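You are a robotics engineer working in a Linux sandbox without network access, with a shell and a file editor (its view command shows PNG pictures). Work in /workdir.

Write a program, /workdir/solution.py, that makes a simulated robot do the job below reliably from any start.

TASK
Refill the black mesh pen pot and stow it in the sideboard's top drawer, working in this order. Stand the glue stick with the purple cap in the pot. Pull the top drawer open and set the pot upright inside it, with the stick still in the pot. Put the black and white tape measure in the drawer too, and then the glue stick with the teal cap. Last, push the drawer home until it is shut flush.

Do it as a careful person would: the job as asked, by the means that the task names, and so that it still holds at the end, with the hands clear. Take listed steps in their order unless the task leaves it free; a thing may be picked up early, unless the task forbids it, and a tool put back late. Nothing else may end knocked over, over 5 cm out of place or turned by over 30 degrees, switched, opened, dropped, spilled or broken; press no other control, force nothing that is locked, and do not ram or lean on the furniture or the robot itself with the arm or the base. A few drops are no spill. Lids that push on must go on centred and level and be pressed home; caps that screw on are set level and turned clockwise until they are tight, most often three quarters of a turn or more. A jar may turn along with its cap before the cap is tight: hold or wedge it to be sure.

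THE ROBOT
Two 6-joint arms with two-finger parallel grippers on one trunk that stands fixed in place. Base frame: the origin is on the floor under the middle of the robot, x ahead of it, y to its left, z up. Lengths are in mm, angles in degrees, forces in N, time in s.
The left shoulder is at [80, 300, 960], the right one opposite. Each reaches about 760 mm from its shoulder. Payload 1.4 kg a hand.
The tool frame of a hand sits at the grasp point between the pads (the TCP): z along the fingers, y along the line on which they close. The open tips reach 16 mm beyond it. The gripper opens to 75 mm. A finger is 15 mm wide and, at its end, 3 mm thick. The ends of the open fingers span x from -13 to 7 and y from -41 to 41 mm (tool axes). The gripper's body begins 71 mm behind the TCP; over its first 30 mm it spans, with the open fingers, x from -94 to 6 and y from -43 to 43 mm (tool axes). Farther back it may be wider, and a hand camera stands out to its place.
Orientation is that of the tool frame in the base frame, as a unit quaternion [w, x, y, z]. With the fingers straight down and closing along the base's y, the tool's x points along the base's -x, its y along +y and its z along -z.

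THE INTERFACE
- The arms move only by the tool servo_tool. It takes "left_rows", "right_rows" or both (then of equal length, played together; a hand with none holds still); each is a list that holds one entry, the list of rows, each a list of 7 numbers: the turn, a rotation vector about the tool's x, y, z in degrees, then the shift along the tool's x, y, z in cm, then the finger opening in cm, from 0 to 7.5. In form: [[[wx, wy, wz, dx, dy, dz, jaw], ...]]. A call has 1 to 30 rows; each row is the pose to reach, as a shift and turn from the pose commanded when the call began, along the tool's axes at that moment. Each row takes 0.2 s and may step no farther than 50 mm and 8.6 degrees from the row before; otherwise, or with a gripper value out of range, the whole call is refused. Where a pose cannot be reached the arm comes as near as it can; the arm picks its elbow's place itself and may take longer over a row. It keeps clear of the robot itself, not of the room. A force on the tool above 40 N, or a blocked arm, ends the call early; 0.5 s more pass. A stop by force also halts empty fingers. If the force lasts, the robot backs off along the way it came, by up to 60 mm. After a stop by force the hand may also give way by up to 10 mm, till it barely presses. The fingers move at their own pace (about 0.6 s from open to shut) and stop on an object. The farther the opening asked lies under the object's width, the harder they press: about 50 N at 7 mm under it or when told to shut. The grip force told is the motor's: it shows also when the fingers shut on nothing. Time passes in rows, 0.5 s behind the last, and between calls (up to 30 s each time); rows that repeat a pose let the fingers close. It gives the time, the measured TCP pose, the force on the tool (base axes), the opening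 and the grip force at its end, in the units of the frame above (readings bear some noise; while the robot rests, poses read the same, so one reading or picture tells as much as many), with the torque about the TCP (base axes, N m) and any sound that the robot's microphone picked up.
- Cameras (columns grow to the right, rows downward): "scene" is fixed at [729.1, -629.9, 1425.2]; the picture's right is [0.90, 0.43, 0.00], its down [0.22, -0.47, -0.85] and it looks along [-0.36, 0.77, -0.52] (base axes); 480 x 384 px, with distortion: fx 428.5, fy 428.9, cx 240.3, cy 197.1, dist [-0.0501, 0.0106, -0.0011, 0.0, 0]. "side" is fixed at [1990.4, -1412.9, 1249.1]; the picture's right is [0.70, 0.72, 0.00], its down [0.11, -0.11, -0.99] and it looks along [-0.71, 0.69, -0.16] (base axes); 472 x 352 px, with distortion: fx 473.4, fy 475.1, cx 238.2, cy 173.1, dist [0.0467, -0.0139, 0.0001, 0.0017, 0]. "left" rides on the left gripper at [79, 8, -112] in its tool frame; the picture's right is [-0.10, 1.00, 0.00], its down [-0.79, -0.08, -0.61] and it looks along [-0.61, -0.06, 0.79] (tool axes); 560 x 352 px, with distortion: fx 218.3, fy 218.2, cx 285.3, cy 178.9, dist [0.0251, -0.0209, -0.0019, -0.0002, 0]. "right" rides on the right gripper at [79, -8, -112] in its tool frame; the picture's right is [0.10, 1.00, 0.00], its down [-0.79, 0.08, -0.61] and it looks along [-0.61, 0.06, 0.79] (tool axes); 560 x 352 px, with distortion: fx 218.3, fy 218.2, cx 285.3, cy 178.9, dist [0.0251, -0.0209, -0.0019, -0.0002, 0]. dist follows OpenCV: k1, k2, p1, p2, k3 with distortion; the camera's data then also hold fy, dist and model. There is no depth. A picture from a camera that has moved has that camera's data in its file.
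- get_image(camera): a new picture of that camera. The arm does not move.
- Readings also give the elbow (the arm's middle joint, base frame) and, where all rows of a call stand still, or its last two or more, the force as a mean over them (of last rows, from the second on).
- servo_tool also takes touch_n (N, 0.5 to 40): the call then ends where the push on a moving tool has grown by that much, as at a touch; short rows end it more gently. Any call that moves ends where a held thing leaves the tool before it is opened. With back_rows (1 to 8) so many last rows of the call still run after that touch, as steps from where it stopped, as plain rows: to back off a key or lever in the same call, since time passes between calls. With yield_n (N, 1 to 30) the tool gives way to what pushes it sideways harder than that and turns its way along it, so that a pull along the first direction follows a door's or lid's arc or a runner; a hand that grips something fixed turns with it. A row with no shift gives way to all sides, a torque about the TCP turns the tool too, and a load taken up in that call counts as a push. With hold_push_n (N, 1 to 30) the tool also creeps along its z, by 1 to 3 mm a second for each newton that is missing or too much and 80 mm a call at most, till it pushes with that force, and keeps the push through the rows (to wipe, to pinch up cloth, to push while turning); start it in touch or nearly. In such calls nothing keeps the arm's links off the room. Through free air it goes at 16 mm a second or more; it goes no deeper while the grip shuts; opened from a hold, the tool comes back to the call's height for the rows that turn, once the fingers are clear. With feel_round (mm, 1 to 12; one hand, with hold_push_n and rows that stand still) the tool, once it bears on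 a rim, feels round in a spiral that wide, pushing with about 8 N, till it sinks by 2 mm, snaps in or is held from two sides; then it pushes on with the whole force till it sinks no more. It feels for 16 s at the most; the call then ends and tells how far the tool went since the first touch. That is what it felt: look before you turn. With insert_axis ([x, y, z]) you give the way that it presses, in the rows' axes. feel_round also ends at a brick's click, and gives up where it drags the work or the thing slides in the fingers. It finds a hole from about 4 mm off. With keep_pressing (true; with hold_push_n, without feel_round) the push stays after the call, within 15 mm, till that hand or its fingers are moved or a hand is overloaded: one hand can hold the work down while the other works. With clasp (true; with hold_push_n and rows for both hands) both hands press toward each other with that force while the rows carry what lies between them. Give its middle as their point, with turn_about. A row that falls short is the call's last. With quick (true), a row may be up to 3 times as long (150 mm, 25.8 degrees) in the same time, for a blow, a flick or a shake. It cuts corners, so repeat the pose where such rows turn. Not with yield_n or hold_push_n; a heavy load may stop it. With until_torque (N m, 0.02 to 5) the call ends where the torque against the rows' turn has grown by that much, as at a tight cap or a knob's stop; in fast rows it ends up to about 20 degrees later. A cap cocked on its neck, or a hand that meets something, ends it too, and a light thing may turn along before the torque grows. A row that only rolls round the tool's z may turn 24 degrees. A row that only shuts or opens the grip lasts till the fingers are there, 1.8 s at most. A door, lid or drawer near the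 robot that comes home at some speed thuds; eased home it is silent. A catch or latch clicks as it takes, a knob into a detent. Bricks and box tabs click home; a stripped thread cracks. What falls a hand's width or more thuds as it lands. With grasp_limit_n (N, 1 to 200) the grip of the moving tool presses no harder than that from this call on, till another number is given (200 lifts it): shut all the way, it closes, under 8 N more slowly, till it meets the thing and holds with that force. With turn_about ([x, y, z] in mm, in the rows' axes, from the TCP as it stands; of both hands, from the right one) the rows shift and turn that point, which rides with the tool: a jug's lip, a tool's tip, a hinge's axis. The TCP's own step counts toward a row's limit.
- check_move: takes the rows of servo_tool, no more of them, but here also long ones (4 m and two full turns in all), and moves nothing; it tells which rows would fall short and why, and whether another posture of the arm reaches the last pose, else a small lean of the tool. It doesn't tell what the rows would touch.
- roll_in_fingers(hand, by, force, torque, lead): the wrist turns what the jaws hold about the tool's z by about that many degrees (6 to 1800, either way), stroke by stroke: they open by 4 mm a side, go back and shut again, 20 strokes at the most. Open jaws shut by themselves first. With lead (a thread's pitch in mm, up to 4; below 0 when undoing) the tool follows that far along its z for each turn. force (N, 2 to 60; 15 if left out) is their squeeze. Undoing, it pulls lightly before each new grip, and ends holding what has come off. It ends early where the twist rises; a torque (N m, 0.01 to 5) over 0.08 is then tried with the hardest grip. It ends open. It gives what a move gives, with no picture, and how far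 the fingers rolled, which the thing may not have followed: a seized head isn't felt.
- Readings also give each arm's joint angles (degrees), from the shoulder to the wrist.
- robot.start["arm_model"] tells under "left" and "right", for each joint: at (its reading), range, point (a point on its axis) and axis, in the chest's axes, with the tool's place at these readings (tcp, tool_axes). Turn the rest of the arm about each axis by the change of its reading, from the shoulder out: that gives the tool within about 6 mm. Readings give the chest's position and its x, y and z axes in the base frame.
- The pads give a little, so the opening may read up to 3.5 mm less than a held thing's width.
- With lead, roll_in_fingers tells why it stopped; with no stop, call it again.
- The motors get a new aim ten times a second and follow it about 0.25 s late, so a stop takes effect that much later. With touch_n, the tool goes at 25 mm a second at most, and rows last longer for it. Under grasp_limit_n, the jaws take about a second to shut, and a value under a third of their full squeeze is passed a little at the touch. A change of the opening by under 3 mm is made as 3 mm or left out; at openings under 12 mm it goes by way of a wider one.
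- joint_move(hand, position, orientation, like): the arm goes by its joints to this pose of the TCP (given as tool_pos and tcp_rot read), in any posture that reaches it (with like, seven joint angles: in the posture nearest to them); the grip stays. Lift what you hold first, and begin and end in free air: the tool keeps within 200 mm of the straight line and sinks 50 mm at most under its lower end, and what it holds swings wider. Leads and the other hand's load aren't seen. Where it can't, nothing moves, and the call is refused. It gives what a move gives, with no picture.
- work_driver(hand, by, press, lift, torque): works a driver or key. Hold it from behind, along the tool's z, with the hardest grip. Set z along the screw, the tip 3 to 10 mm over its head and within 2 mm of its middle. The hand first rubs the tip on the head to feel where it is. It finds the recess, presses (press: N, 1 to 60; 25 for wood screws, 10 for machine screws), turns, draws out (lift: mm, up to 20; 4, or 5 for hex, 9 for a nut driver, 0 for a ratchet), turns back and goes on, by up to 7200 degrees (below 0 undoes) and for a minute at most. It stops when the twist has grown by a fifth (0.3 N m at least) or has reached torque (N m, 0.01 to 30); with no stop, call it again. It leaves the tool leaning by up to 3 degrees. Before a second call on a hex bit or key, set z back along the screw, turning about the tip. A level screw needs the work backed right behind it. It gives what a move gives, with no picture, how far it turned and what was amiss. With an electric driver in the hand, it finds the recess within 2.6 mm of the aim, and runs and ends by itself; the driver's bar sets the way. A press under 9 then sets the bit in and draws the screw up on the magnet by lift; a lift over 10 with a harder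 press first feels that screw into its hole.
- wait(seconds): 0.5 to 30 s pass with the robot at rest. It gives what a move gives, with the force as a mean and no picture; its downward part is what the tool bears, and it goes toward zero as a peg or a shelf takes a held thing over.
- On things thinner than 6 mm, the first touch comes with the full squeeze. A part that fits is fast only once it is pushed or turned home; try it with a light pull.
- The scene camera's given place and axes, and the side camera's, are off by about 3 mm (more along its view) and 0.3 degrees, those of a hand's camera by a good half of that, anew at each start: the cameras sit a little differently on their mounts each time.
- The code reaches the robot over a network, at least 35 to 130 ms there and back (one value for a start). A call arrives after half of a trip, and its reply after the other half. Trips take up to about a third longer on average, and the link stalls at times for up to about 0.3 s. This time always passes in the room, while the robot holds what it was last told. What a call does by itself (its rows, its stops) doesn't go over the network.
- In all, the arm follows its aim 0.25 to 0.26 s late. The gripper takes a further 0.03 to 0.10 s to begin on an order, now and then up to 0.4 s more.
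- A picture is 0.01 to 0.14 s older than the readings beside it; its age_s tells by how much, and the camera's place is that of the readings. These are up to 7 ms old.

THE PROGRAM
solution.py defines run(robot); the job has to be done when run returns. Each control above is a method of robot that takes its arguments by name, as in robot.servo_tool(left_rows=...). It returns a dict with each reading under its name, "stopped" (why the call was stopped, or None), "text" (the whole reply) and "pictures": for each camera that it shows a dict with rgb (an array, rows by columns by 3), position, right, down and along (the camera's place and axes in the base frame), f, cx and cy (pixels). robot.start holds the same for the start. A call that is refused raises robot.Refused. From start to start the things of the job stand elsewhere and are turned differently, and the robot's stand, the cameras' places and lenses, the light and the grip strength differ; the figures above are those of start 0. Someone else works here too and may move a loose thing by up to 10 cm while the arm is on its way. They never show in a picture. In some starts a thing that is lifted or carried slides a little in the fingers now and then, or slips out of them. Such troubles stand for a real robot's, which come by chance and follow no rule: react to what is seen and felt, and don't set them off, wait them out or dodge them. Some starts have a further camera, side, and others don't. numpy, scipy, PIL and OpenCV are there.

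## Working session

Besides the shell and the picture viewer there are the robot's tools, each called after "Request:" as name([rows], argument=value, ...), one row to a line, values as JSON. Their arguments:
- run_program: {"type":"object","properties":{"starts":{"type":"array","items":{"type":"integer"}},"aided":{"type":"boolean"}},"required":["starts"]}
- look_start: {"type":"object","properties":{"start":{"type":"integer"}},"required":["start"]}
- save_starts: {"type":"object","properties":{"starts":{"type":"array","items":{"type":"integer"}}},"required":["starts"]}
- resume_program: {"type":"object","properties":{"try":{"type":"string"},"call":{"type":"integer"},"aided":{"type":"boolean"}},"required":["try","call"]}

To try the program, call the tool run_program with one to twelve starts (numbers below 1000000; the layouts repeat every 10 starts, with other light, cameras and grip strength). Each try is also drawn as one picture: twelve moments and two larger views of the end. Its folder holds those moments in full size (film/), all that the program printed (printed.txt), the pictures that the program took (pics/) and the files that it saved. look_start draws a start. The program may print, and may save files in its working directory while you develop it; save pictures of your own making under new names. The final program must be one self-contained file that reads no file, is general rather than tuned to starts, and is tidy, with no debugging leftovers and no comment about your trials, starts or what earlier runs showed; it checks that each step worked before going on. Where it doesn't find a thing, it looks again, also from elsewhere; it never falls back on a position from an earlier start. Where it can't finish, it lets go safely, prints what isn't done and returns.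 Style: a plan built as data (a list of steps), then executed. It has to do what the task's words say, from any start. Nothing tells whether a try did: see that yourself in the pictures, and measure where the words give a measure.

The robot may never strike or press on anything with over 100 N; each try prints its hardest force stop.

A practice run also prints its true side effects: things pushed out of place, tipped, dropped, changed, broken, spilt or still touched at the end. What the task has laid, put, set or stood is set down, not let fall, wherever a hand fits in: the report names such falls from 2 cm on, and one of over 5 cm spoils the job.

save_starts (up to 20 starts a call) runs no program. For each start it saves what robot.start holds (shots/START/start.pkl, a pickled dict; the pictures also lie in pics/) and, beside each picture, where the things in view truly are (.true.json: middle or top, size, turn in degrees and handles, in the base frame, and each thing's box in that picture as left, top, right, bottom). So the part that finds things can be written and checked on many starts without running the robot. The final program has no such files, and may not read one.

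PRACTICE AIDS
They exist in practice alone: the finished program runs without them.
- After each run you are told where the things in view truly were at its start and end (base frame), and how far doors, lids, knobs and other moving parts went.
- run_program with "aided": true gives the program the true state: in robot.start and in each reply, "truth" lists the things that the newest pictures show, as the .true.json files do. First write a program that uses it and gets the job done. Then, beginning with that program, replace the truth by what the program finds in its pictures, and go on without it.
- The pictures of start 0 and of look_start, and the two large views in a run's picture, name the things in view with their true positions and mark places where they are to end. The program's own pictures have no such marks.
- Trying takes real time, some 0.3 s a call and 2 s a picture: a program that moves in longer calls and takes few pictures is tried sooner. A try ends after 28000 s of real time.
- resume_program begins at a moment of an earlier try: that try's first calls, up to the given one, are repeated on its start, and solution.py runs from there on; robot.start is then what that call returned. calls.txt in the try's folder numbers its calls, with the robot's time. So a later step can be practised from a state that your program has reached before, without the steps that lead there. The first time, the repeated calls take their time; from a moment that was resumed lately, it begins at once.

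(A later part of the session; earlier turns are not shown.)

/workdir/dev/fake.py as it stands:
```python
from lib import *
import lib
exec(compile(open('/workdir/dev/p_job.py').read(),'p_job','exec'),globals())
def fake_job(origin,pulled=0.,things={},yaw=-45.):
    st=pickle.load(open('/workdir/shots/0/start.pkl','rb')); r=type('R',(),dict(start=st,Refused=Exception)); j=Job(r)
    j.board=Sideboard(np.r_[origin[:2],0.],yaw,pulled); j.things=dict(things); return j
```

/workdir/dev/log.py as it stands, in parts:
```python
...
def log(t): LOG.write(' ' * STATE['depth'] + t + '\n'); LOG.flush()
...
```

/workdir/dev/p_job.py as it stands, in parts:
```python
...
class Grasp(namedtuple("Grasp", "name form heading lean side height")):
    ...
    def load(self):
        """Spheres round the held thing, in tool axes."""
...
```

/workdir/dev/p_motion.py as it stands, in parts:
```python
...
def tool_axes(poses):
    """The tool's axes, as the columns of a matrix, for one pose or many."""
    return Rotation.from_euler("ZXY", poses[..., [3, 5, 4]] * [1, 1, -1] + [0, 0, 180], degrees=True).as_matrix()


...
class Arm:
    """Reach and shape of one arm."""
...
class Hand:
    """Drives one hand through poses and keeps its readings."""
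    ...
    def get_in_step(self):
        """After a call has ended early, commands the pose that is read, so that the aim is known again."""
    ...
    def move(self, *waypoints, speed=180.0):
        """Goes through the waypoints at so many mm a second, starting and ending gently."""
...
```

Request:
run_program(starts=[132,135,137,138], aided=true)

```text
start 132: the program ran to its end; ended at 406 s after 227 calls; force stops 0; side effects: none; picture: runs/027_start132/film.png
truly, at the start (base frame, mm): glue stick middle [554.0, 366.0, 848.0], turned 100.0 degrees; pen pot middle [485.0, 286.0, 849.0], turned -142.0 degrees; top craft sideboard drawer middle [604.0, 250.0, 630.0], slid to 0.0 (shut 0.0, open 308.0); tape measure middle [362.0, 511.0, 833.0], turned 62.0 degrees; glue stick middle [342.0, 582.0, 848.0], turned -118.0 degrees; sponge middle [375.0, 403.0, 816.0]; spray bottle trigger middle [533.0, 613.0, 1025.0], turned to -0.0 degrees (shut 0.0, open 20.0); spray bottle middle [559.0, 587.0, 935.0], turned -45.0 degrees; tip of the white bud sprig middle [383.0, -719.0, 726.0], turned to -0.0 degrees (shut 0.0, open 30.0)
truly, at the end (base frame, mm): glue stick middle [674.0, 190.0, 628.0], turned 11.0 degrees; pen pot middle [675.0, 186.0, 624.0], turned 165.0 degrees; top craft sideboard drawer middle [604.0, 250.0, 630.0], slid to -0.0 (shut 0.0, open 308.0); tape measure middle [591.0, 284.0, 591.0], turned -46.0 degrees; glue stick middle [555.0, 227.0, 588.0], turned 23.0 degrees; sponge middle [375.0, 403.0, 816.0]; spray bottle trigger middle [533.0, 613.0, 1025.0], turned to -0.0 degrees (shut 0.0, open 20.0); spray bottle middle [559.0, 587.0, 935.0], turned -45.0 degrees
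truly, parts that move: top craft sideboard drawer slides from 0 (shut) to 308 (open) mm: 0 at the start, 0 to 260.2 on the way, -0 at the end; spray bottle trigger turns from 0 (shut) to 20 (open) degrees: -0 at the start, -0 to -0 on the way, -0 at the end; tip of the white bud sprig turns from 0 (shut) to 30 (open) degrees: -0 at the start, -0 to -0 on the way, -0 at the end; glue gun trigger slides from 0 (shut) to 10 (open) mm: -0 at the start, -0 to -0 on the way, -0 at the end; glue gun switch slides from 0 (shut) to 10 (open) mm: 0 at the start, 0 to 0 on the way, 0 at the end; hot glue stick slides from 0 (shut) to 29 (open) mm: 0 at the start, 0 to 0 on the way, 0 at the end; craft scale tare button slides from 0 (shut) to 2 (open) mm: -0 at the start, -0 to -0 on the way, -0 at the end; middle craft sideboard drawer slides from 0 (shut) to 308 (open) mm: 0 at the start, 0 to 0 on the way, 0 at the end
put the tape measure in the drawer: the tape slipped out of the fingers
put the teal glue stick in the drawer: the teal stick slipped out of the fingers

start 135: the program ran to its end; ended at 363 s after 218 calls; force stops 0; side effects: none; picture: runs/027_start135/film.png
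truly, at the start (base frame, mm): glue stick middle [482.0, 421.0, 848.0], turned -102.0 degrees; pen pot middle [527.0, 244.0, 849.0], turned -132.0 degrees; top craft sideboard drawer middle [639.0, 215.0, 630.0], slid to 0.0 (shut 0.0, open 308.0); tape measure middle [396.0, 527.0, 833.0], turned 91.0 degrees; glue stick middle [525.0, 371.0, 848.0], turned 1.0 degrees; sponge middle [410.0, 368.0, 816.0]; spray bottle trigger middle [568.0, 577.0, 1025.0], turned to -0.0 degrees (shut 0.0, open 20.0); spray bottle middle [594.0, 552.0, 935.0], turned -45.0 degrees
truly, at the end (base frame, mm): glue stick middle [498.0, -43.0, 628.0], turned -86.0 degrees; pen pot middle [506.0, -47.0, 624.0], turned -142.0 degrees; top craft sideboard drawer middle [464.0, 40.0, 630.0], slid to 247.4 (shut 0.0, open 308.0); top craft sideboard drawer inside top [505.0, 81.0, 576.0], turned -45.0 degrees; tape measure middle [457.0, 45.0, 609.0], turned -62.0 degrees; glue stick middle [561.0, 360.0, 848.0], turned 16.0 degrees; spray bottle trigger middle [568.0, 577.0, 1025.0], turned to -0.0 degrees (shut 0.0, open 20.0); spray bottle middle [594.0, 552.0, 935.0], turned -45.0 degrees; sponge middle [410.0, 368.0, 816.0]; plywood gift tag middle [679.0, 424.0, 801.0], turned -49.0 degrees; hot glue stick middle [671.0, 220.0, 818.0], slid to 0.0 (shut 0.0, open 29.0); glue gun switch middle [694.0, 195.0, 838.0], slid to 0.0 (shut 0.0, open 10.0); plywood gift tag middle [771.0, 332.0, 801.0], turned -135.0 degrees; cordless glue gun middle [697.0, 136.0, 818.0], turned -45.0 degrees; glue gun trigger middle [687.0, 149.0, 818.0], slid to -0.0 (shut 0.0, open 10.0); silicone glue mat middle [693.0, 141.0, 801.0], turned -135.0 degrees
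truly, parts that move: top craft sideboard drawer slides from 0 (shut) to 308 (open) mm: 0 at the start, 0 to 247.4 on the way, 247.4 at the end; spray bottle trigger turns from 0 (shut) to 20 (open) degrees: -0 at the start, -0 to -0 on the way, -0 at the end; glue gun trigger slides from 0 (shut) to 10 (open) mm: -0 at the start, -0 to -0 on the way, -0 at the end; hot glue stick slides from 0 (shut) to 29 (open) mm: 0 at the start, 0 to 0 on the way, 0 at the end; glue gun switch slides from 0 (shut) to 10 (open) mm: 0 at the start, 0 to 0 on the way, 0 at the end; middle craft sideboard drawer slides from 0 (shut) to 308 (open) mm: 0 at the start, 0 to 0 on the way, 0 at the end
put the tape measure in the drawer: the tape slipped out of the fingers
put the teal glue stick in the drawer: the teal stick slipped out of the fingers
put the teal glue stick in the drawer: the left arm was stopped on its way
put the teal glue stick in the drawer: the left arm was stopped on its way
put the teal glue stick in the drawer: the left arm was stopped on its way
put the teal glue stick in the drawer: the left arm was stopped on its way
put the teal glue stick in the drawer: the left arm was stopped on its way
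let go: the left arm was stopped on its way
let go: the left arm was stopped on its way
let go: the left arm was stopped on its way
let go: the left arm was stopped on its way
let go: the left arm was stopped on its way
let go: the left arm was stopped on its way
Not done: put the teal glue stick in the drawer; push the drawer shut; take the hands clear

start 137: the program ran to its end; ended at 1044 s after 617 calls; force stops 1, the hardest at 40 N; side effects: none; picture: runs/027_start137/film.png
truly, at the start (base frame, mm): glue stick middle [528.0, 493.0, 848.0], turned -143.0 degrees; pen pot middle [602.0, 397.0, 849.0], turned -37.0 degrees; top craft sideboard drawer middle [675.0, 250.0, 630.0], slid to 0.0 (shut 0.0, open 308.0); tape measure middle [274.0, 526.0, 833.0], turned -75.0 degrees; glue stick middle [411.0, 554.0, 848.0], turned 87.0 degrees; sponge middle [445.0, 403.0, 816.0]; spray bottle trigger middle [603.0, 613.0, 1025.0], turned to -0.0 degrees (shut 0.0, open 20.0); spray bottle middle [629.0, 587.0, 935.0], turned -45.0 degrees
truly, at the end (base frame, mm): glue stick middle [740.0, 171.0, 628.0], turned 171.0 degrees; pen pot middle [737.0, 166.0, 624.0], turned -96.0 degrees; top craft sideboard drawer middle [675.0, 250.0, 630.0], slid to -0.0 (shut 0.0, open 308.0); tape measure middle [668.0, 282.0, 591.0], turned 122.0 degrees; glue stick middle [654.0, 220.0, 588.0], turned 55.0 degrees; sponge middle [445.0, 403.0, 816.0]; spray bottle trigger middle [603.0, 613.0, 1025.0], turned to -0.0 degrees (shut 0.0, open 20.0); spray bottle middle [629.0, 587.0, 935.0], turned -45.0 degrees
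truly, parts that move: top craft sideboard drawer slides from 0 (shut) to 308 (open) mm: 0 at the start, 0 to 266.8 on the way, -0 at the end; spray bottle trigger turns from 0 (shut) to 20 (open) degrees: -0 at the start, -0 to -0 on the way, -0 at the end; glue gun trigger slides from 0 (shut) to 10 (open) mm: -0 at the start, -0 to -0 on the way, -0 at the end; hot glue stick slides from 0 (shut) to 29 (open) mm: 0 at the start, 0 to 0 on the way, 0 at the end; glue gun switch slides from 0 (shut) to 10 (open) mm: 0 at the start, 0 to 0 on the way, 0 at the end; middle craft sideboard drawer slides from 0 (shut) to 308 (open) mm: 0 at the start, 0 to 0 on the way, 0 at the end; craft scale tare button slides from 0 (shut) to 2 (open) mm: -0 at the start, -0 to -0 on the way, -0 at the end; left craft sideboard door turns from 0 (shut) to 108 (open) degrees: 0 at the start, 0 to 0 on the way, 0 at the end
set the pot in the drawer: cannot get hold of the pot
put the tape measure in the drawer: the tape slipped out of the fingers
put the teal glue stick in the drawer: the teal stick slipped out of the fingers
put the teal glue stick in the drawer: cannot get hold of the teal stick
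put the teal glue stick in the drawer: cannot get hold of the teal stick
put the teal glue stick in the drawer: cannot get hold of the teal stick

start 138: the program ran to its end; ended at 461 s after 249 calls; force stops 0; side effects: glue stick on the floor; picture: runs/027_start138/film.png
truly, at the start (base frame, mm): glue stick middle [450.0, 302.0, 848.0], turned 121.0 degrees; pen pot middle [542.0, 224.0, 849.0], turned 46.0 degrees; top craft sideboard drawer middle [639.0, 215.0, 630.0], slid to 0.0 (shut 0.0, open 308.0); tape measure middle [230.0, 545.0, 833.0], turned -92.0 degrees; glue stick middle [363.0, 474.0, 848.0], turned 101.0 degrees; sponge middle [410.0, 368.0, 816.0]; spray bottle trigger middle [568.0, 577.0, 1025.0], turned to -0.0 degrees (shut 0.0, open 20.0); spray bottle middle [594.0, 552.0, 935.0], turned -45.0 degrees
truly, at the end (base frame, mm): glue stick middle [520.0, -50.0, 628.0], turned 123.0 degrees; pen pot middle [518.0, -48.0, 624.0], turned 45.0 degrees; top craft sideboard drawer middle [462.0, 38.0, 630.0], slid to 250.5 (shut 0.0, open 308.0); top craft sideboard drawer inside top [503.0, 78.0, 576.0], turned -45.0 degrees; tape measure middle [446.0, 62.0, 592.0], turned 137.0 degrees; glue stick middle [95.0, 332.0, 13.0], turned 163.0 degrees; sponge middle [410.0, 368.0, 816.0]; spray bottle trigger middle [568.0, 577.0, 1025.0], turned to -0.0 degrees (shut 0.0, open 20.0); spray bottle middle [594.0, 552.0, 935.0], turned -45.0 degrees
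truly, parts that move: top craft sideboard drawer slides from 0 (shut) to 308 (open) mm: 0 at the start, 0 to 250.5 on the way, 250.5 at the end; spray bottle trigger turns from 0 (shut) to 20 (open) degrees: -0 at the start, -0 to -0 on the way, -0 at the end; glue gun trigger slides from 0 (shut) to 10 (open) mm: -0 at the start, -0 to -0 on the way, -0 at the end; hot glue stick slides from 0 (shut) to 29 (open) mm: 0 at the start, 0 to 0 on the way, 0 at the end; glue gun switch slides from 0 (shut) to 10 (open) mm: 0 at the start, 0 to 0 on the way, 0 at the end; middle craft sideboard drawer slides from 0 (shut) to 308 (open) mm: 0 at the start, 0 to 0 on the way, 0 at the end; craft scale tare button slides from 0 (shut) to 2 (open) mm: -0 at the start, -0 to -0 on the way, -0 at the end; left craft sideboard door turns from 0 (shut) to 108 (open) degrees: 0 at the start, 0 to 0 on the way, 0 at the end
put the tape measure in the drawer: the tape slipped out of the fingers
put the teal glue stick in the drawer: the teal stick slipped out of the fingers
cannot find the teal stick
put the teal glue stick in the drawer: the check failed
cannot find the teal stick
put the teal glue stick in the drawer: the check failed
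cannot find the teal stick
put the teal glue stick in the drawer: the check failed
cannot find the teal stick
put the teal glue stick in the drawer: the check failed
cannot find the teal stick
put the teal glue stick in the drawer: the check failed
Not done: put the teal glue stick in the drawer; push the drawer shut; take the hands clear
```

```bash
cd /workdir && grep -a -n -A24 "INJECT slip teal" runs/027_start135/log.txt | grep -a -v " T " | cut -c1-230; echo ...; tail -12 runs/027_start135/log.txt | cut -c1-200
```

```text
468: INJECT slip teal stick
469- l #181 t305 aim [566.3 385.8 954.1 8.3 19.4 -6.2] err [16.1 2.4 -3.0] F [-5.4 -1.5 -5.4] w43.6  
470- l #182 t308 aim [566.3 385.8 1044.1 8.3 35.6 5.6] err [2.1 -1.1 -1.3] F [7.3 0.9 5.0] w43.6  
471- l #183 t309 aim [566.3 385.8 1044.1 8.3 35.6 5.6] err [2.0 -0.6 -2.4] F [5.1 0.7 2.3] w0.0  
472- l #184 t310 aim [566.3 385.8 1044.1 8.3 35.6 5.6] err [2.0 -0.7 -2.4] F [6.3 0.6 2.6] w0.0  
473- !! TROUBLE the teal stick slipped out of the fingers
474-=== stow (teal stick,(-40,125))
475-> pick (teal stick,.)
476- > seek (teal stick)
477-  > travel (left,[270.0 390.0 1040.0 20.0 20.0 0.0])
478-   l #185 t313 aim [270.0 390.0 1040.0 20.0 20.0 0.0] err [3.0 0.7 1.4] F [2.7 0.2 2.2] w0.0  
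479-  > travel (right,[270.0 -390.0 1040.0 -20.0 20.0 0.0])
480-  snap 36 scene
485-  < spot (teal stick,.,[35.4 593.7 800.0 39.7 597.9 800.0]) True S([557.6 369.6 799.9] yaw-42 tilt0 q0.88) raw S([538.2 415.6 800.1] yaw112 tilt0 q0.63) droop [-0.6 4.0 0.4]
486- < plan_grasp (teal stick,.) ((teal stick,form,-12.0,20,0,86),True) 
487- > travel (left,[532.2 375.0 949.9 -12.0 20.0 0.0])
488-  l #187 t318 aim [532.2 375.0 949.9 -12.0 20.0 0.0] err [-0.3 2.8 6.2] F [-6.6 -0.7 -3.3] w62.1  
489- > look_over (teal stick)
490-  snap 37 left
...
> travel (left,[270.0 390.0 1040.0 20.0 20.0 0.0])
 joint_move
 l #214 t358 aim [270.0 390.0 1040.0 20.0 20.0 0.0] err [300.7 18.8 10.3] F [3.5 0.2 5.9] w62.1  OUT OF REACH RESYNC
 !! TROUBLE the left arm was stopped on its way
> travel (left,[270.0 390.0 1040.0 20.0 20.0 0.0])
 joint_move
 l #216 t360 aim [270.0 390.0 1040.0 20.0 20.0 0.0] err [296.5 16.8 15.0] F [5.3 1.3 8.4] w62.1  OUT OF REACH RESYNC
 !! TROUBLE the left arm was stopped on its way
> travel (left,[270.0 390.0 1040.0 20.0 20.0 0.0])
 joint_move
 l #218 t362 aim [270.0 390.0 1040.0 20.0 20.0 0.0] err [295.8 16.7 25.8] F [4.2 1.1 7.2] w62.1  OUT OF REACH RESYNC
 !! TROUBLE the left arm was stopped on its way
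```

```bash
cd /workdir && awk '/=== stow \(pot/{c++} c==1' runs/027_start137/log.txt | grep -a -E "spot \(pot|close_in|plan_grasp|T pen|TROUBLE|stopped|look_over .*(True|False)| w[0-9]\.|w1[0-9]\." | sed -e 's/,\.,\[[^]]*\]//' | cut -c1-190 | head -50
```

```text
 < plan_grasp (pot,.) ((pot,form,40.3,25,42,91),True) 
     T pen pot [602.0, 397.0, 849.0] tilt 0 z [800.0, 898.0]
  < spot (pot) True S([599.5 399.6 800.8] yaw-146 tilt0 q0.70) raw S([603.2 396.9 802.2] yaw-146 tilt2 q0.70) droop [-0.9 3.2 0.3]
 < look_over  True 
 < plan_grasp (pot,.) ((pot,form,40.5,25,42,91),True) 
 > close_in ((pot,form,40.5,25,42,91))
     T pen pot [602.0, 397.0, 849.0] tilt 0 z [800.0, 898.0]
  < spot (pot,0.4,form) True S([600.9 400.1 802.7] yaw-147 tilt0 q0.64) raw S([601.7 399.0 803.3] yaw-147 tilt1 q0.64) droop [-1.3 3.1 0.5]
 < close_in  False 
 < plan_grasp (pot,.) ((pot,form,40.5,25,42,91),True) 
     T pen pot [602.0, 397.0, 849.0] tilt 0 z [800.0, 898.0]
  < spot (pot) True S([586.2 394.8 780.0] yaw-141 tilt0 q0.78) raw S([575.8 392.2 778.2] yaw-141 tilt4 q0.78) droop [-0.3 0.8 -0.0]
 < look_over  True 
 < plan_grasp (pot,.) ((pot,form,20.2,20,42,91),True) 
 > close_in ((pot,form,20.2,20,42,91))
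 < close_in  False 
 < plan_grasp (pot,.) ((pot,form,20.2,20,42,91),True) 
     T pen pot [599.0, 399.0, 849.0] tilt 0 z [800.0, 898.0]
  < spot (pot) True S([583.2 396.5 779.3] yaw-164 tilt0 q0.69) raw S([579.3 395.3 778.7] yaw-164 tilt2 q0.69) droop [-0.2 -0.3 -0.0]
 < look_over  True 
 < plan_grasp (pot,.) ((pot,form,50.4,20,42,91),True) 
 > close_in ((pot,form,50.4,20,42,91))
     T pen pot [599.0, 399.0, 849.0] tilt 0 z [800.0, 898.0]
  < spot (pot,0.4,form) True S([597.6 399.5 799.9] yaw-139 tilt0 q0.60) raw S([604.2 402.8 802.2] yaw-139 tilt4 q0.60) droop [-0.2 -0.3 -0.0]
     T pen pot [606.0, 397.0, 849.0] tilt 0 z [800.0, 898.0]
  < spot (pot,0.4,form) True S([608.8 399.1 807.1] yaw-137 tilt0 q0.62) raw S([617.9 402.8 809.7] yaw-137 tilt4 q0.62) droop [-1.6 2.3 0.4]
 < close_in  False 
 < plan_grasp (pot,.) ((pot,form,50.2,30,42,91),True) 
     T pen pot [606.0, 397.0, 849.0] tilt 0 z [800.0, 898.0]
  < spot (pot) True S([600.0 395.5 795.8] yaw-136 tilt0 q0.77) raw S([597.8 396.4 795.1] yaw-136 tilt1 q0.77) droop [-1.0 2.1 0.2]
 < look_over  True 
 < plan_grasp (pot,.) ((pot,form,0.0,25,-42,91),True) 
 > close_in ((pot,form,0.0,25,-42,91))
 < close_in  False 
 < plan_grasp (pot,.) ((pot,form,0.0,25,-42,91),True) 
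     T pen pot [606.0, 397.0, 849.0] tilt 0 z [800.0, 898.0]
  < spot (pot) True S([584.1 395.2 775.2] yaw-177 tilt0 q0.74) raw S([580.5 400.3 776.4] yaw-177 tilt2 q0.74) droop [-0.5 -0.8 -0.0]
 < look_over  True 
 < plan_grasp (pot,.) ((pot,form,0.3,20,-42,91),True) 
 > close_in ((pot,form,0.3,20,-42,91))
 < close_in  False 
 < plan_grasp (pot,.) ((pot,form,0.3,20,-42,91),True) 
     T pen pot [606.0, 398.0, 849.0] tilt 0 z [800.0, 898.0]
  < spot (pot) True S([590.0 396.8 779.7] yaw177 tilt0 q0.65) raw S([591.2 397.8 780.3] yaw177 tilt1 q0.65) droop [-0.2 -0.5 -0.1]
 < look_over  True 
 < plan_grasp (pot,.) ((pot,form,40.4,20,42,91),True) 
 > close_in ((pot,form,40.4,20,42,91))
     T pen pot [606.0, 398.0, 849.0] tilt 0 z [800.0, 898.0]
  < spot (pot,0.4,form) True S([605.5 401.3 799.7] yaw-153 tilt0 q0.64) raw S([611.7 404.8 801.4] yaw-153 tilt4 q0.64) droop [-0.7 2.0 0.0]
 < close_in  False 
```

```bash
cd /workdir && awk '/=== stow \(pot/{c++} c==1' runs/027_start137/log.txt | grep -a -v " T " | sed -e 's/,\.,\[[^]]*\]//' -e 's/ raw.*droop/ droop/' | grep -a -v "spot (t" | cut -c1-170 | sed -n 4,48p
```

```text
 > travel (left,[545.8 408.4 951.4 40.3 25.0 0.0])
  l #77 t135 aim [545.8 408.4 951.4 40.3 25.0 0.0] err [0.7 -1.5 4.3] F [-2.7 -0.8 0.5] w28.3  
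 > look_over (pot)
  snap 18 left
  < spot (pot) True S([599.5 399.6 800.8] yaw-146 tilt0 q0.70) droop [-0.9 3.2 0.3]
  < spot_stick_in_pot (.) True [8.1 5.0 0.0] raw S([620.3 411.4 796.7] yaw-0 tilt9 q0.75)
 < look_over  True 
 < plan_grasp (pot,.) ((pot,form,40.5,25,42,91),True) 
 > close_in ((pot,form,40.5,25,42,91))
  > travel (left,[572.3 431.5 941.8 40.5 25.0 0.0])
   l #79 t139 aim [572.3 431.5 941.8 40.5 25.0 0.0] err [0.7 -0.4 4.2] F [-8.1 -2.0 -2.5] w28.3  
  l #80 t141 aim [572.3 431.5 929.8 40.5 25.0 0.0] err [-1.0 -0.7 -4.2] F [7.2 0.8 1.4] w28.3  
  l #81 t142 aim [573.3 432.2 933.9 40.5 25.0 0.0] err [0.3 -0.4 2.1] F [-5.1 -2.2 -1.7] w28.3  
  l #82 t143 aim [572.0 432.0 927.7 40.5 25.0 0.0] err [-1.6 -1.7 -7.6] F [6.0 1.6 0.4] w28.3  
  snap 19 left
  < spot (pot,0.4,form) True S([600.9 400.1 802.7] yaw-147 tilt0 q0.64) droop [-1.3 3.1 0.5]
 < close_in  False 
 joint_move
 l #85 t145 aim [572.0 432.0 997.7 40.5 25.0 0.0] err [-3.8 -2.6 -25.5] F [-0.1 0.6 0.2] w28.3  OUT OF REACH RESYNC
 < plan_grasp (pot,.) ((pot,form,40.5,25,42,91),True) 
 > travel (left,[549.1 411.1 952.7 40.5 25.0 0.0])
  l #86 t149 aim [549.1 411.1 952.7 40.5 25.0 0.0] err [-1.4 -0.3 -9.7] F [9.3 2.9 2.7] w28.3  
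 > look_over (pot)
  snap 20 left
  < spot (pot) True S([586.2 394.8 780.0] yaw-141 tilt0 q0.78) droop [-0.3 0.8 -0.0]
  < spot_stick_in_pot (.) True [-0.8 1.6 0.0] raw S([601.5 404.7 781.2] yaw-0 tilt12 q0.92)
 < look_over  True 
 < plan_grasp (pot,.) ((pot,form,20.2,20,42,91),True) 
 > close_in ((pot,form,20.2,20,42,91))
  > travel (left,[571.7 434.2 921.0 20.2 20.0 0.0])
   l #88 t154 aim [571.7 434.2 921.0 20.2 20.0 0.0] err [-0.2 -0.6 3.4] F [-10.0 -3.1 -3.1] w28.3  
  l #89 t156 aim [571.7 434.2 909.0 20.2 20.0 0.0] err [-0.1 -0.9 -6.6] F [5.2 0.9 0.6] w28.3  
  l #90 t157 aim [571.7 435.0 915.6 20.2 20.0 0.0] err [2.3 -0.7 2.8] F [-4.5 -1.9 -1.7] w28.3  
  l #91 t158 aim [569.4 434.9 906.2 20.2 20.0 0.0] err [0.7 -1.4 -8.9] F [7.6 2.3 0.4] w28.3  
 < close_in  False 
 joint_move
 l #93 t159 aim [569.4 434.9 976.2 20.2 20.0 0.0] err [-0.3 -1.0 -41.1] F [-2.3 -0.7 -0.5] w28.3  OUT OF REACH RESYNC
 < plan_grasp (pot,.) ((pot,form,20.2,20,42,91),True) 
 > travel (left,[551.0 426.6 930.0 20.2 20.0 0.0])
  l #94 t163 aim [551.0 426.6 930.0 20.2 20.0 0.0] err [-1.9 1.1 -8.2] F [12.4 2.1 3.0] w28.3  
 > look_over (pot)
  snap 21 left
  < spot (pot) True S([583.2 396.5 779.3] yaw-164 tilt0 q0.69) droop [-0.2 -0.3 -0.0]
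  < spot_stick_in_pot (.) True [6.2 0.7 0.0] raw S([600.8 398.8 775.7] yaw-0 tilt7 q0.79)
 < look_over  True 
```

```bash
cd /workdir && sed -n '490,540p' runs/027_start135/log.txt | grep -a -v " T " | sed -e 's/,\.,\[[^]]*\]//' -e 's/ raw.*droop/ droop/' | cut -c1-190 | head -32; grep -n "^18[89]\|^19[0-4]" runs/027_start135/calls.txt | cut -c1-200
```

```text
  snap 37 left
  < spot (teal stick) True S([570.1 359.6 800.9] yaw160 tilt0 q0.80) droop [0.4 4.1 -0.0]
 < look_over  True 
 < plan_grasp (teal stick,.) ((teal stick,form,6.7,20,0,86),True) 
 > close_in ((teal stick,form,6.7,20,0,86))
  > travel (left,[570.1 359.6 936.9 6.7 20.0 0.0])
   l #189 t322 aim [570.1 359.6 936.9 6.7 20.0 0.0] err [-1.1 1.4 3.3] F [-11.0 -0.7 -3.4] w62.1  
  l #190 t324 aim [570.1 359.6 924.9 6.7 20.0 0.0] err [-1.9 0.8 -6.3] F [9.0 0.3 1.8] w62.1  
  l #191 t325 aim [572.1 358.8 931.2 6.7 20.0 0.0] err [1.0 1.0 7.4] F [-8.5 -0.8 -1.9] w62.1  
  l #192 t326 aim [569.1 358.7 917.5 6.7 20.0 0.0] err [-1.8 0.4 -10.1] F [4.3 1.6 -0.1] w62.1  
 < close_in  False 
 joint_move
 l #194 t328 aim [569.1 358.7 987.5 6.7 20.0 0.0] err [17.7 2.3 -45.3] F [-6.1 -0.2 -5.0] w62.1  OUT OF REACH RESYNC
 < plan_grasp (teal stick,.) ((teal stick,form,6.7,20,0,86),True) 
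 > travel (left,[544.4 356.6 950.9 6.7 20.0 0.0])
  l #195 t331 aim [544.4 356.6 950.9 6.7 20.0 0.0] err [24.7 2.9 -24.8] F [-2.0 0.3 -4.5] w62.1  
 > look_over (teal stick)
  snap 38 left
  < spot (teal stick) False S([570.1 359.6 800.9] yaw160 tilt0 q0.80) droop [0.4 4.1 -0.0]
  > seek (teal stick)
   > travel (left,[270.0 390.0 1040.0 20.0 20.0 0.0])
    joint_move
    l #198 t336 aim [270.0 390.0 1040.0 20.0 20.0 0.0] err [306.6 13.4 -33.5] F [6.6 1.5 8.5] w62.1  stopped in row 12 (left hand): the arm was blocked; the commanded pose is now the measure
    !! TROUBLE the left arm was stopped on its way
=== stow (teal stick,(-40,125))
> pick (teal stick,.)
 > seek (teal stick)
  > travel (left,[270.0 390.0 1040.0 20.0 20.0 0.0])
   joint_move
   l #200 t338 aim [270.0 390.0 1040.0 20.0 20.0 0.0] err [305.1 13.6 -36.7] F [0.5 -0.1 3.2] w62.1  OUT OF REACH RESYNC
   !! TROUBLE the left arm was stopped on its way
=== stow (teal stick,(-40,125))
188:188 318.2 s get_image
189:189 322.1 s servo_tool
190:190 323.7 s servo_tool
191:191 324.8 s servo_tool
192:192 325.8 s servo_tool
193:193 327.6 s servo_tool
194:194 328.5 s joint_move
```

```bash
cd /workdir/dev && cat > t33.py <<'EOF'
from fake import *
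for n in (37,38):
    o=load('027_start135',n); print(n,o['left_joint angles'],o['left_tool_pos'],o['left_elbow'],o['arms']['left']['aim'])
print(o['text'][:700])
EOF
python3 t33.py; sed -n 193,202p ../runs/027_start135/calls.txt | cut -c1-250; ls ../runs/027_start135/film; python3 -c "
import pickle;st=pickle.load(open('/workdir/shots/0/start.pkl','rb'));print([j['range'] for j in st['arm_model']['left']['joints']] if 'joints' in st['arm_model']['left'] else st['arm_model']['left'].keys())"
```

```text
193 327.6 s servo_tool
194 328.5 s joint_move
195 331.1 s servo_tool
196 331.2 s get_image
197 335.8 s servo_tool
198 336.9 s joint_move
199 337.9 s servo_tool
200 339.0 s joint_move
201 342.7 s servo_tool
202 343.8 s joint_move
00_0s.png
01_16s.png
02_38s.png
03_62s.png
04_87s.png
05_104s.png
06_137s.png
07_164s.png
08_206s.png
09_256s.png
10_301s.png
11_363s.png
dict_keys(['at', 'range', 'point', 'axis', 'slides', 'tcp', 'tool_axes'])Traceback (most recent call last):
  File "/workdir/dev/t33.py", line 3, in <module>
    o=load('027_start135',n); print(n,o['left_joint angles'],o['left_tool_pos'],o['left_elbow'],o['arms']['left']['aim'])
                                      ~^^^^^^^^^^^^^^^^^^^^^
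KeyError: 'left_joint angles'
```

```bash
cd /workdir && cat dev/p_motion.py > solution.py && cat >> solution.py <<'EOF'


def run(robot):
    h = Hand(robot, "left")
    def say(t): print(t, np.round(h.position), np.round(h.aim), h.joints, np.round(h.force), flush=True)
    say("start")
    print(robot.start["text"][:300])
    real = robot.servo_tool
    class P:
        Refused = robot.Refused
        def servo_tool(s, **k):
            o = robot.servo_tool(**k); print("  servo:", o["text"][:o["text"].find("clock")][:420].replace("\n", " "), o["left_joint angles"]); return o
        def joint_move(s, **k):
            o = robot.joint_move(**k); print("  joint:", o["text"][:o["text"].find("clock")][:300].replace("\n", " "), o["left_joint angles"]); return o
    h.robot = P()
    h.get_in_step(); say("resync")
    h.move(np.array([544.4, 356.6, 950.9, 6.7, 20, 0])); say("look")
    h.move(h.rest); say("rest")
EOF
```

```text
(no output)
```

Request:
resume_program(try="runs/027_start135", call=193)

```text
start 135: the program ran to its end; ended at 334 s after 3 calls; force stops 1, the hardest at 40 N; side effects: none; picture: runs/028_start135/film.png
truly, at the start (base frame, mm): glue stick middle [482.0, 421.0, 848.0], turned -102.0 degrees; pen pot middle [527.0, 244.0, 849.0], turned -132.0 degrees; top craft sideboard drawer middle [639.0, 215.0, 630.0], slid to 0.0 (shut 0.0, open 308.0); tape measure middle [396.0, 527.0, 833.0], turned 91.0 degrees; glue stick middle [525.0, 371.0, 848.0], turned 1.0 degrees; sponge middle [410.0, 368.0, 816.0]; spray bottle trigger middle [568.0, 577.0, 1025.0], turned to -0.0 degrees (shut 0.0, open 20.0); spray bottle middle [594.0, 552.0, 935.0], turned -45.0 degrees
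truly, at the end (base frame, mm): glue stick middle [498.0, -43.0, 628.0], turned -86.0 degrees; pen pot middle [506.0, -47.0, 624.0], turned -142.0 degrees; top craft sideboard drawer middle [464.0, 40.0, 630.0], slid to 247.4 (shut 0.0, open 308.0); top craft sideboard drawer inside top [505.0, 81.0, 576.0], turned -45.0 degrees; tape measure middle [457.0, 45.0, 609.0], turned -62.0 degrees; glue stick middle [561.0, 360.0, 848.0], turned 16.0 degrees; sponge middle [410.0, 368.0, 816.0]; spray bottle trigger middle [568.0, 577.0, 1025.0], turned to -0.0 degrees (shut 0.0, open 20.0); spray bottle middle [594.0, 552.0, 935.0], turned -45.0 degrees
truly, parts that move: top craft sideboard drawer slides from 0 (shut) to 308 (open) mm: 0 at the start, 0 to 247.4 on the way, 247.4 at the end; spray bottle trigger turns from 0 (shut) to 20 (open) degrees: -0 at the start, -0 to -0 on the way, -0 at the end; glue gun trigger slides from 0 (shut) to 10 (open) mm: -0 at the start, -0 to -0 on the way, -0 at the end; hot glue stick slides from 0 (shut) to 29 (open) mm: 0 at the start, 0 to 0 on the way, 0 at the end; glue gun switch slides from 0 (shut) to 10 (open) mm: 0 at the start, 0 to 0 on the way, 0 at the end; middle craft sideboard drawer slides from 0 (shut) to 308 (open) mm: 0 at the start, 0 to 0 on the way, 0 at the end
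start [599. 362. 977.] [599. 362. 977.   6.  27.  -0.] [-6.7, 59.0, 0.0, 17.6, 75.8, 89.6, -0.1] [-7. -1. -3.]
clock: 327.6
left_tool_pos: [599.2, 362.4, 977.3]
left_tcp_rot: [0.237, -0.055, 0.97, 0.01]
left_ft_force: [-7.2, -1.1, -2.6]
left_ft_torque: [0.09, -1.09, -0.07]
left_grip_width: 62.1
left_grasp_force: 0.1
left_joint angles: [-6.7, 59.0, 0.0, 17.6, 75.8, 89.6, -0.1]
left_elbow: [305.2, 328.9, 1096.
  joint:  [-6.9, 57.9, 0.0, 24.9, 72.5, 89.5, -0.2]
resync [596. 363. 954.] [599. 362. 977.   6.  27.  -0.] [-6.9, 57.9, 0.0, 24.9, 72.5, 89.5, -0.2] [-10.  -1.  -2.]
  servo:  [-6.8, 46.1, 0.0, 53.6, 67.0, 89.8, -0.2]
look [531. 356. 917.] [544. 357. 951.   7.  20.   0.] [-6.8, 46.1, 0.0, 53.6, 67.0, 89.8, -0.2] [13.  1.  2.]
  servo:  [-22.4, -13.4, 0.0, 102.5, 74.0, 90.4, -2.9]
rest [ 272.  391. 1038.] [ 270.  390. 1040.   20.   20.    0.] [-22.4, -13.4, 0.0, 102.5, 74.0, 90.4, -2.9] [2. 0. 3.]
```

```bash
cd /workdir/dev && cat > t34.py <<'EOF'
from fake import *
import re,collections
A={'l':Arm('left'),'r':Arm('right')}
def slack(arm,p):
    ax=tool_axes(p); w=p[:3]-ax@arm.WRIST-arm.base; sw=np.arctan2(w[1],w[0]); out=np.array([np.cos(sw),np.sin(sw),0]); z=ax[:,2]
    pitch=np.arctan2(z@out,z[2])%(2*np.pi)
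    return arm.UPPER+arm.FORE-np.hypot(np.hypot(w[0],w[1])-arm.SHOULDER-arm.LINK*np.sin(pitch),w[2]-arm.LINK*np.cos(pitch))
G=[]; M=collections.defaultdict(list)
for f in sorted(glob.glob('/workdir/runs/01[349]_*/log.txt')+glob.glob('/workdir/runs/02[0167]_*/log.txt')):
    prev=None; m={}; step=''; run=f.split('/')[-2]
    for l in open(f,errors='replace'):
        if l.startswith('=== ') and '->' not in l: step=l[4:].strip()[:12]
        k=re.match(r'\s*([lr]) #\d+ t\d+ aim \[(.*?)\] err \[(.*?)\] F \[(.*?)\] w([\d.]+)',l)
        if not k:
            if 'snap' in l or 'set_down' in l: prev=None
            if '> set_down' in l: sd=1
            continue
        aim,err,F=(np.array(k[i].split(),float) for i in (2,3,4)); s=slack(A[k[1]],aim); m[step]=min(m.get(step,999),s)
        if prev and prev[0]==k[1] and np.abs(aim[3:]-prev[1][3:]).max()<.2:
            d=aim[:3]-prev[1][:3]; n=np.linalg.norm(d)
            if 2<n<18 and np.abs(d[:2]).max()>0.15 and step[:4] in('fill','stow'): G.append((s,n,(d+err-prev[2])@d/n**2,np.linalg.norm(err)))
        prev=(k[1],aim,err)
    for s,v in m.items(): M[s].append(v)
np.set_printoptions(precision=2)
for s,v in M.items(): print(s,np.percentile(v,[0,10,25,50]).round())
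G=np.array(G)
for lo,hi in ((0,20),(20,30),(30,45),(45,70),(70,110),(110,400)):
    g=G[(G[:,0]>=lo)&(G[:,0]<hi)]; print(lo,hi,len(g),'gain',np.percentile(g[:,2],[10,50,90]),'step',np.percentile(g[:,1],[50,90]))
EOF
python3 t34.py
```

```text
find_sideboa [154. 154. 154. 154.]
fill_pot (pu [-23.  15.  23.  34.]
open_drawer  [17. 38. 45. 62.]
drawer_open  [ 1. 10. 13. 52.]
stow (pot,(7 [ 9. 13. 13. 17.]
stowed (pot, [ 0.  8. 13. 51.]
stow (tape,( [22. 36. 42. 68.]
stowed (tape [ 0.  9. 15. 51.]
stow (teal s [-31.  28.  49.  65.]
stowed (teal [ 5.  9. 13. 49.]
shut_drawer  [16. 24. 28. 35.]
drawer_shut  [228. 238. 264. 268.]
clear_hands  [154. 154. 154. 154.]
find_things  [ 34.  88. 119. 154.]
pot_filled ( [17. 20. 26. 49.]
stow (pot,(1 [-33.   4.   6.  10.]
0 20 44 gain [0.46 1.29 2.47] step [5.36 7.27]
20 30 16 gain [0.06 0.87 1.78] step [ 7.55 13.21]
30 45 57 gain [0.35 1.08 1.47] step [ 4.96 10.17]
45 70 136 gain [0.23 1.03 1.53] step [5.19 8.48]
70 110 256 gain [0.27 1.05 1.39] step [5.51 8.07]
110 400 440 gain [0.58 1.09 1.38] step [4.61 7.22]
```

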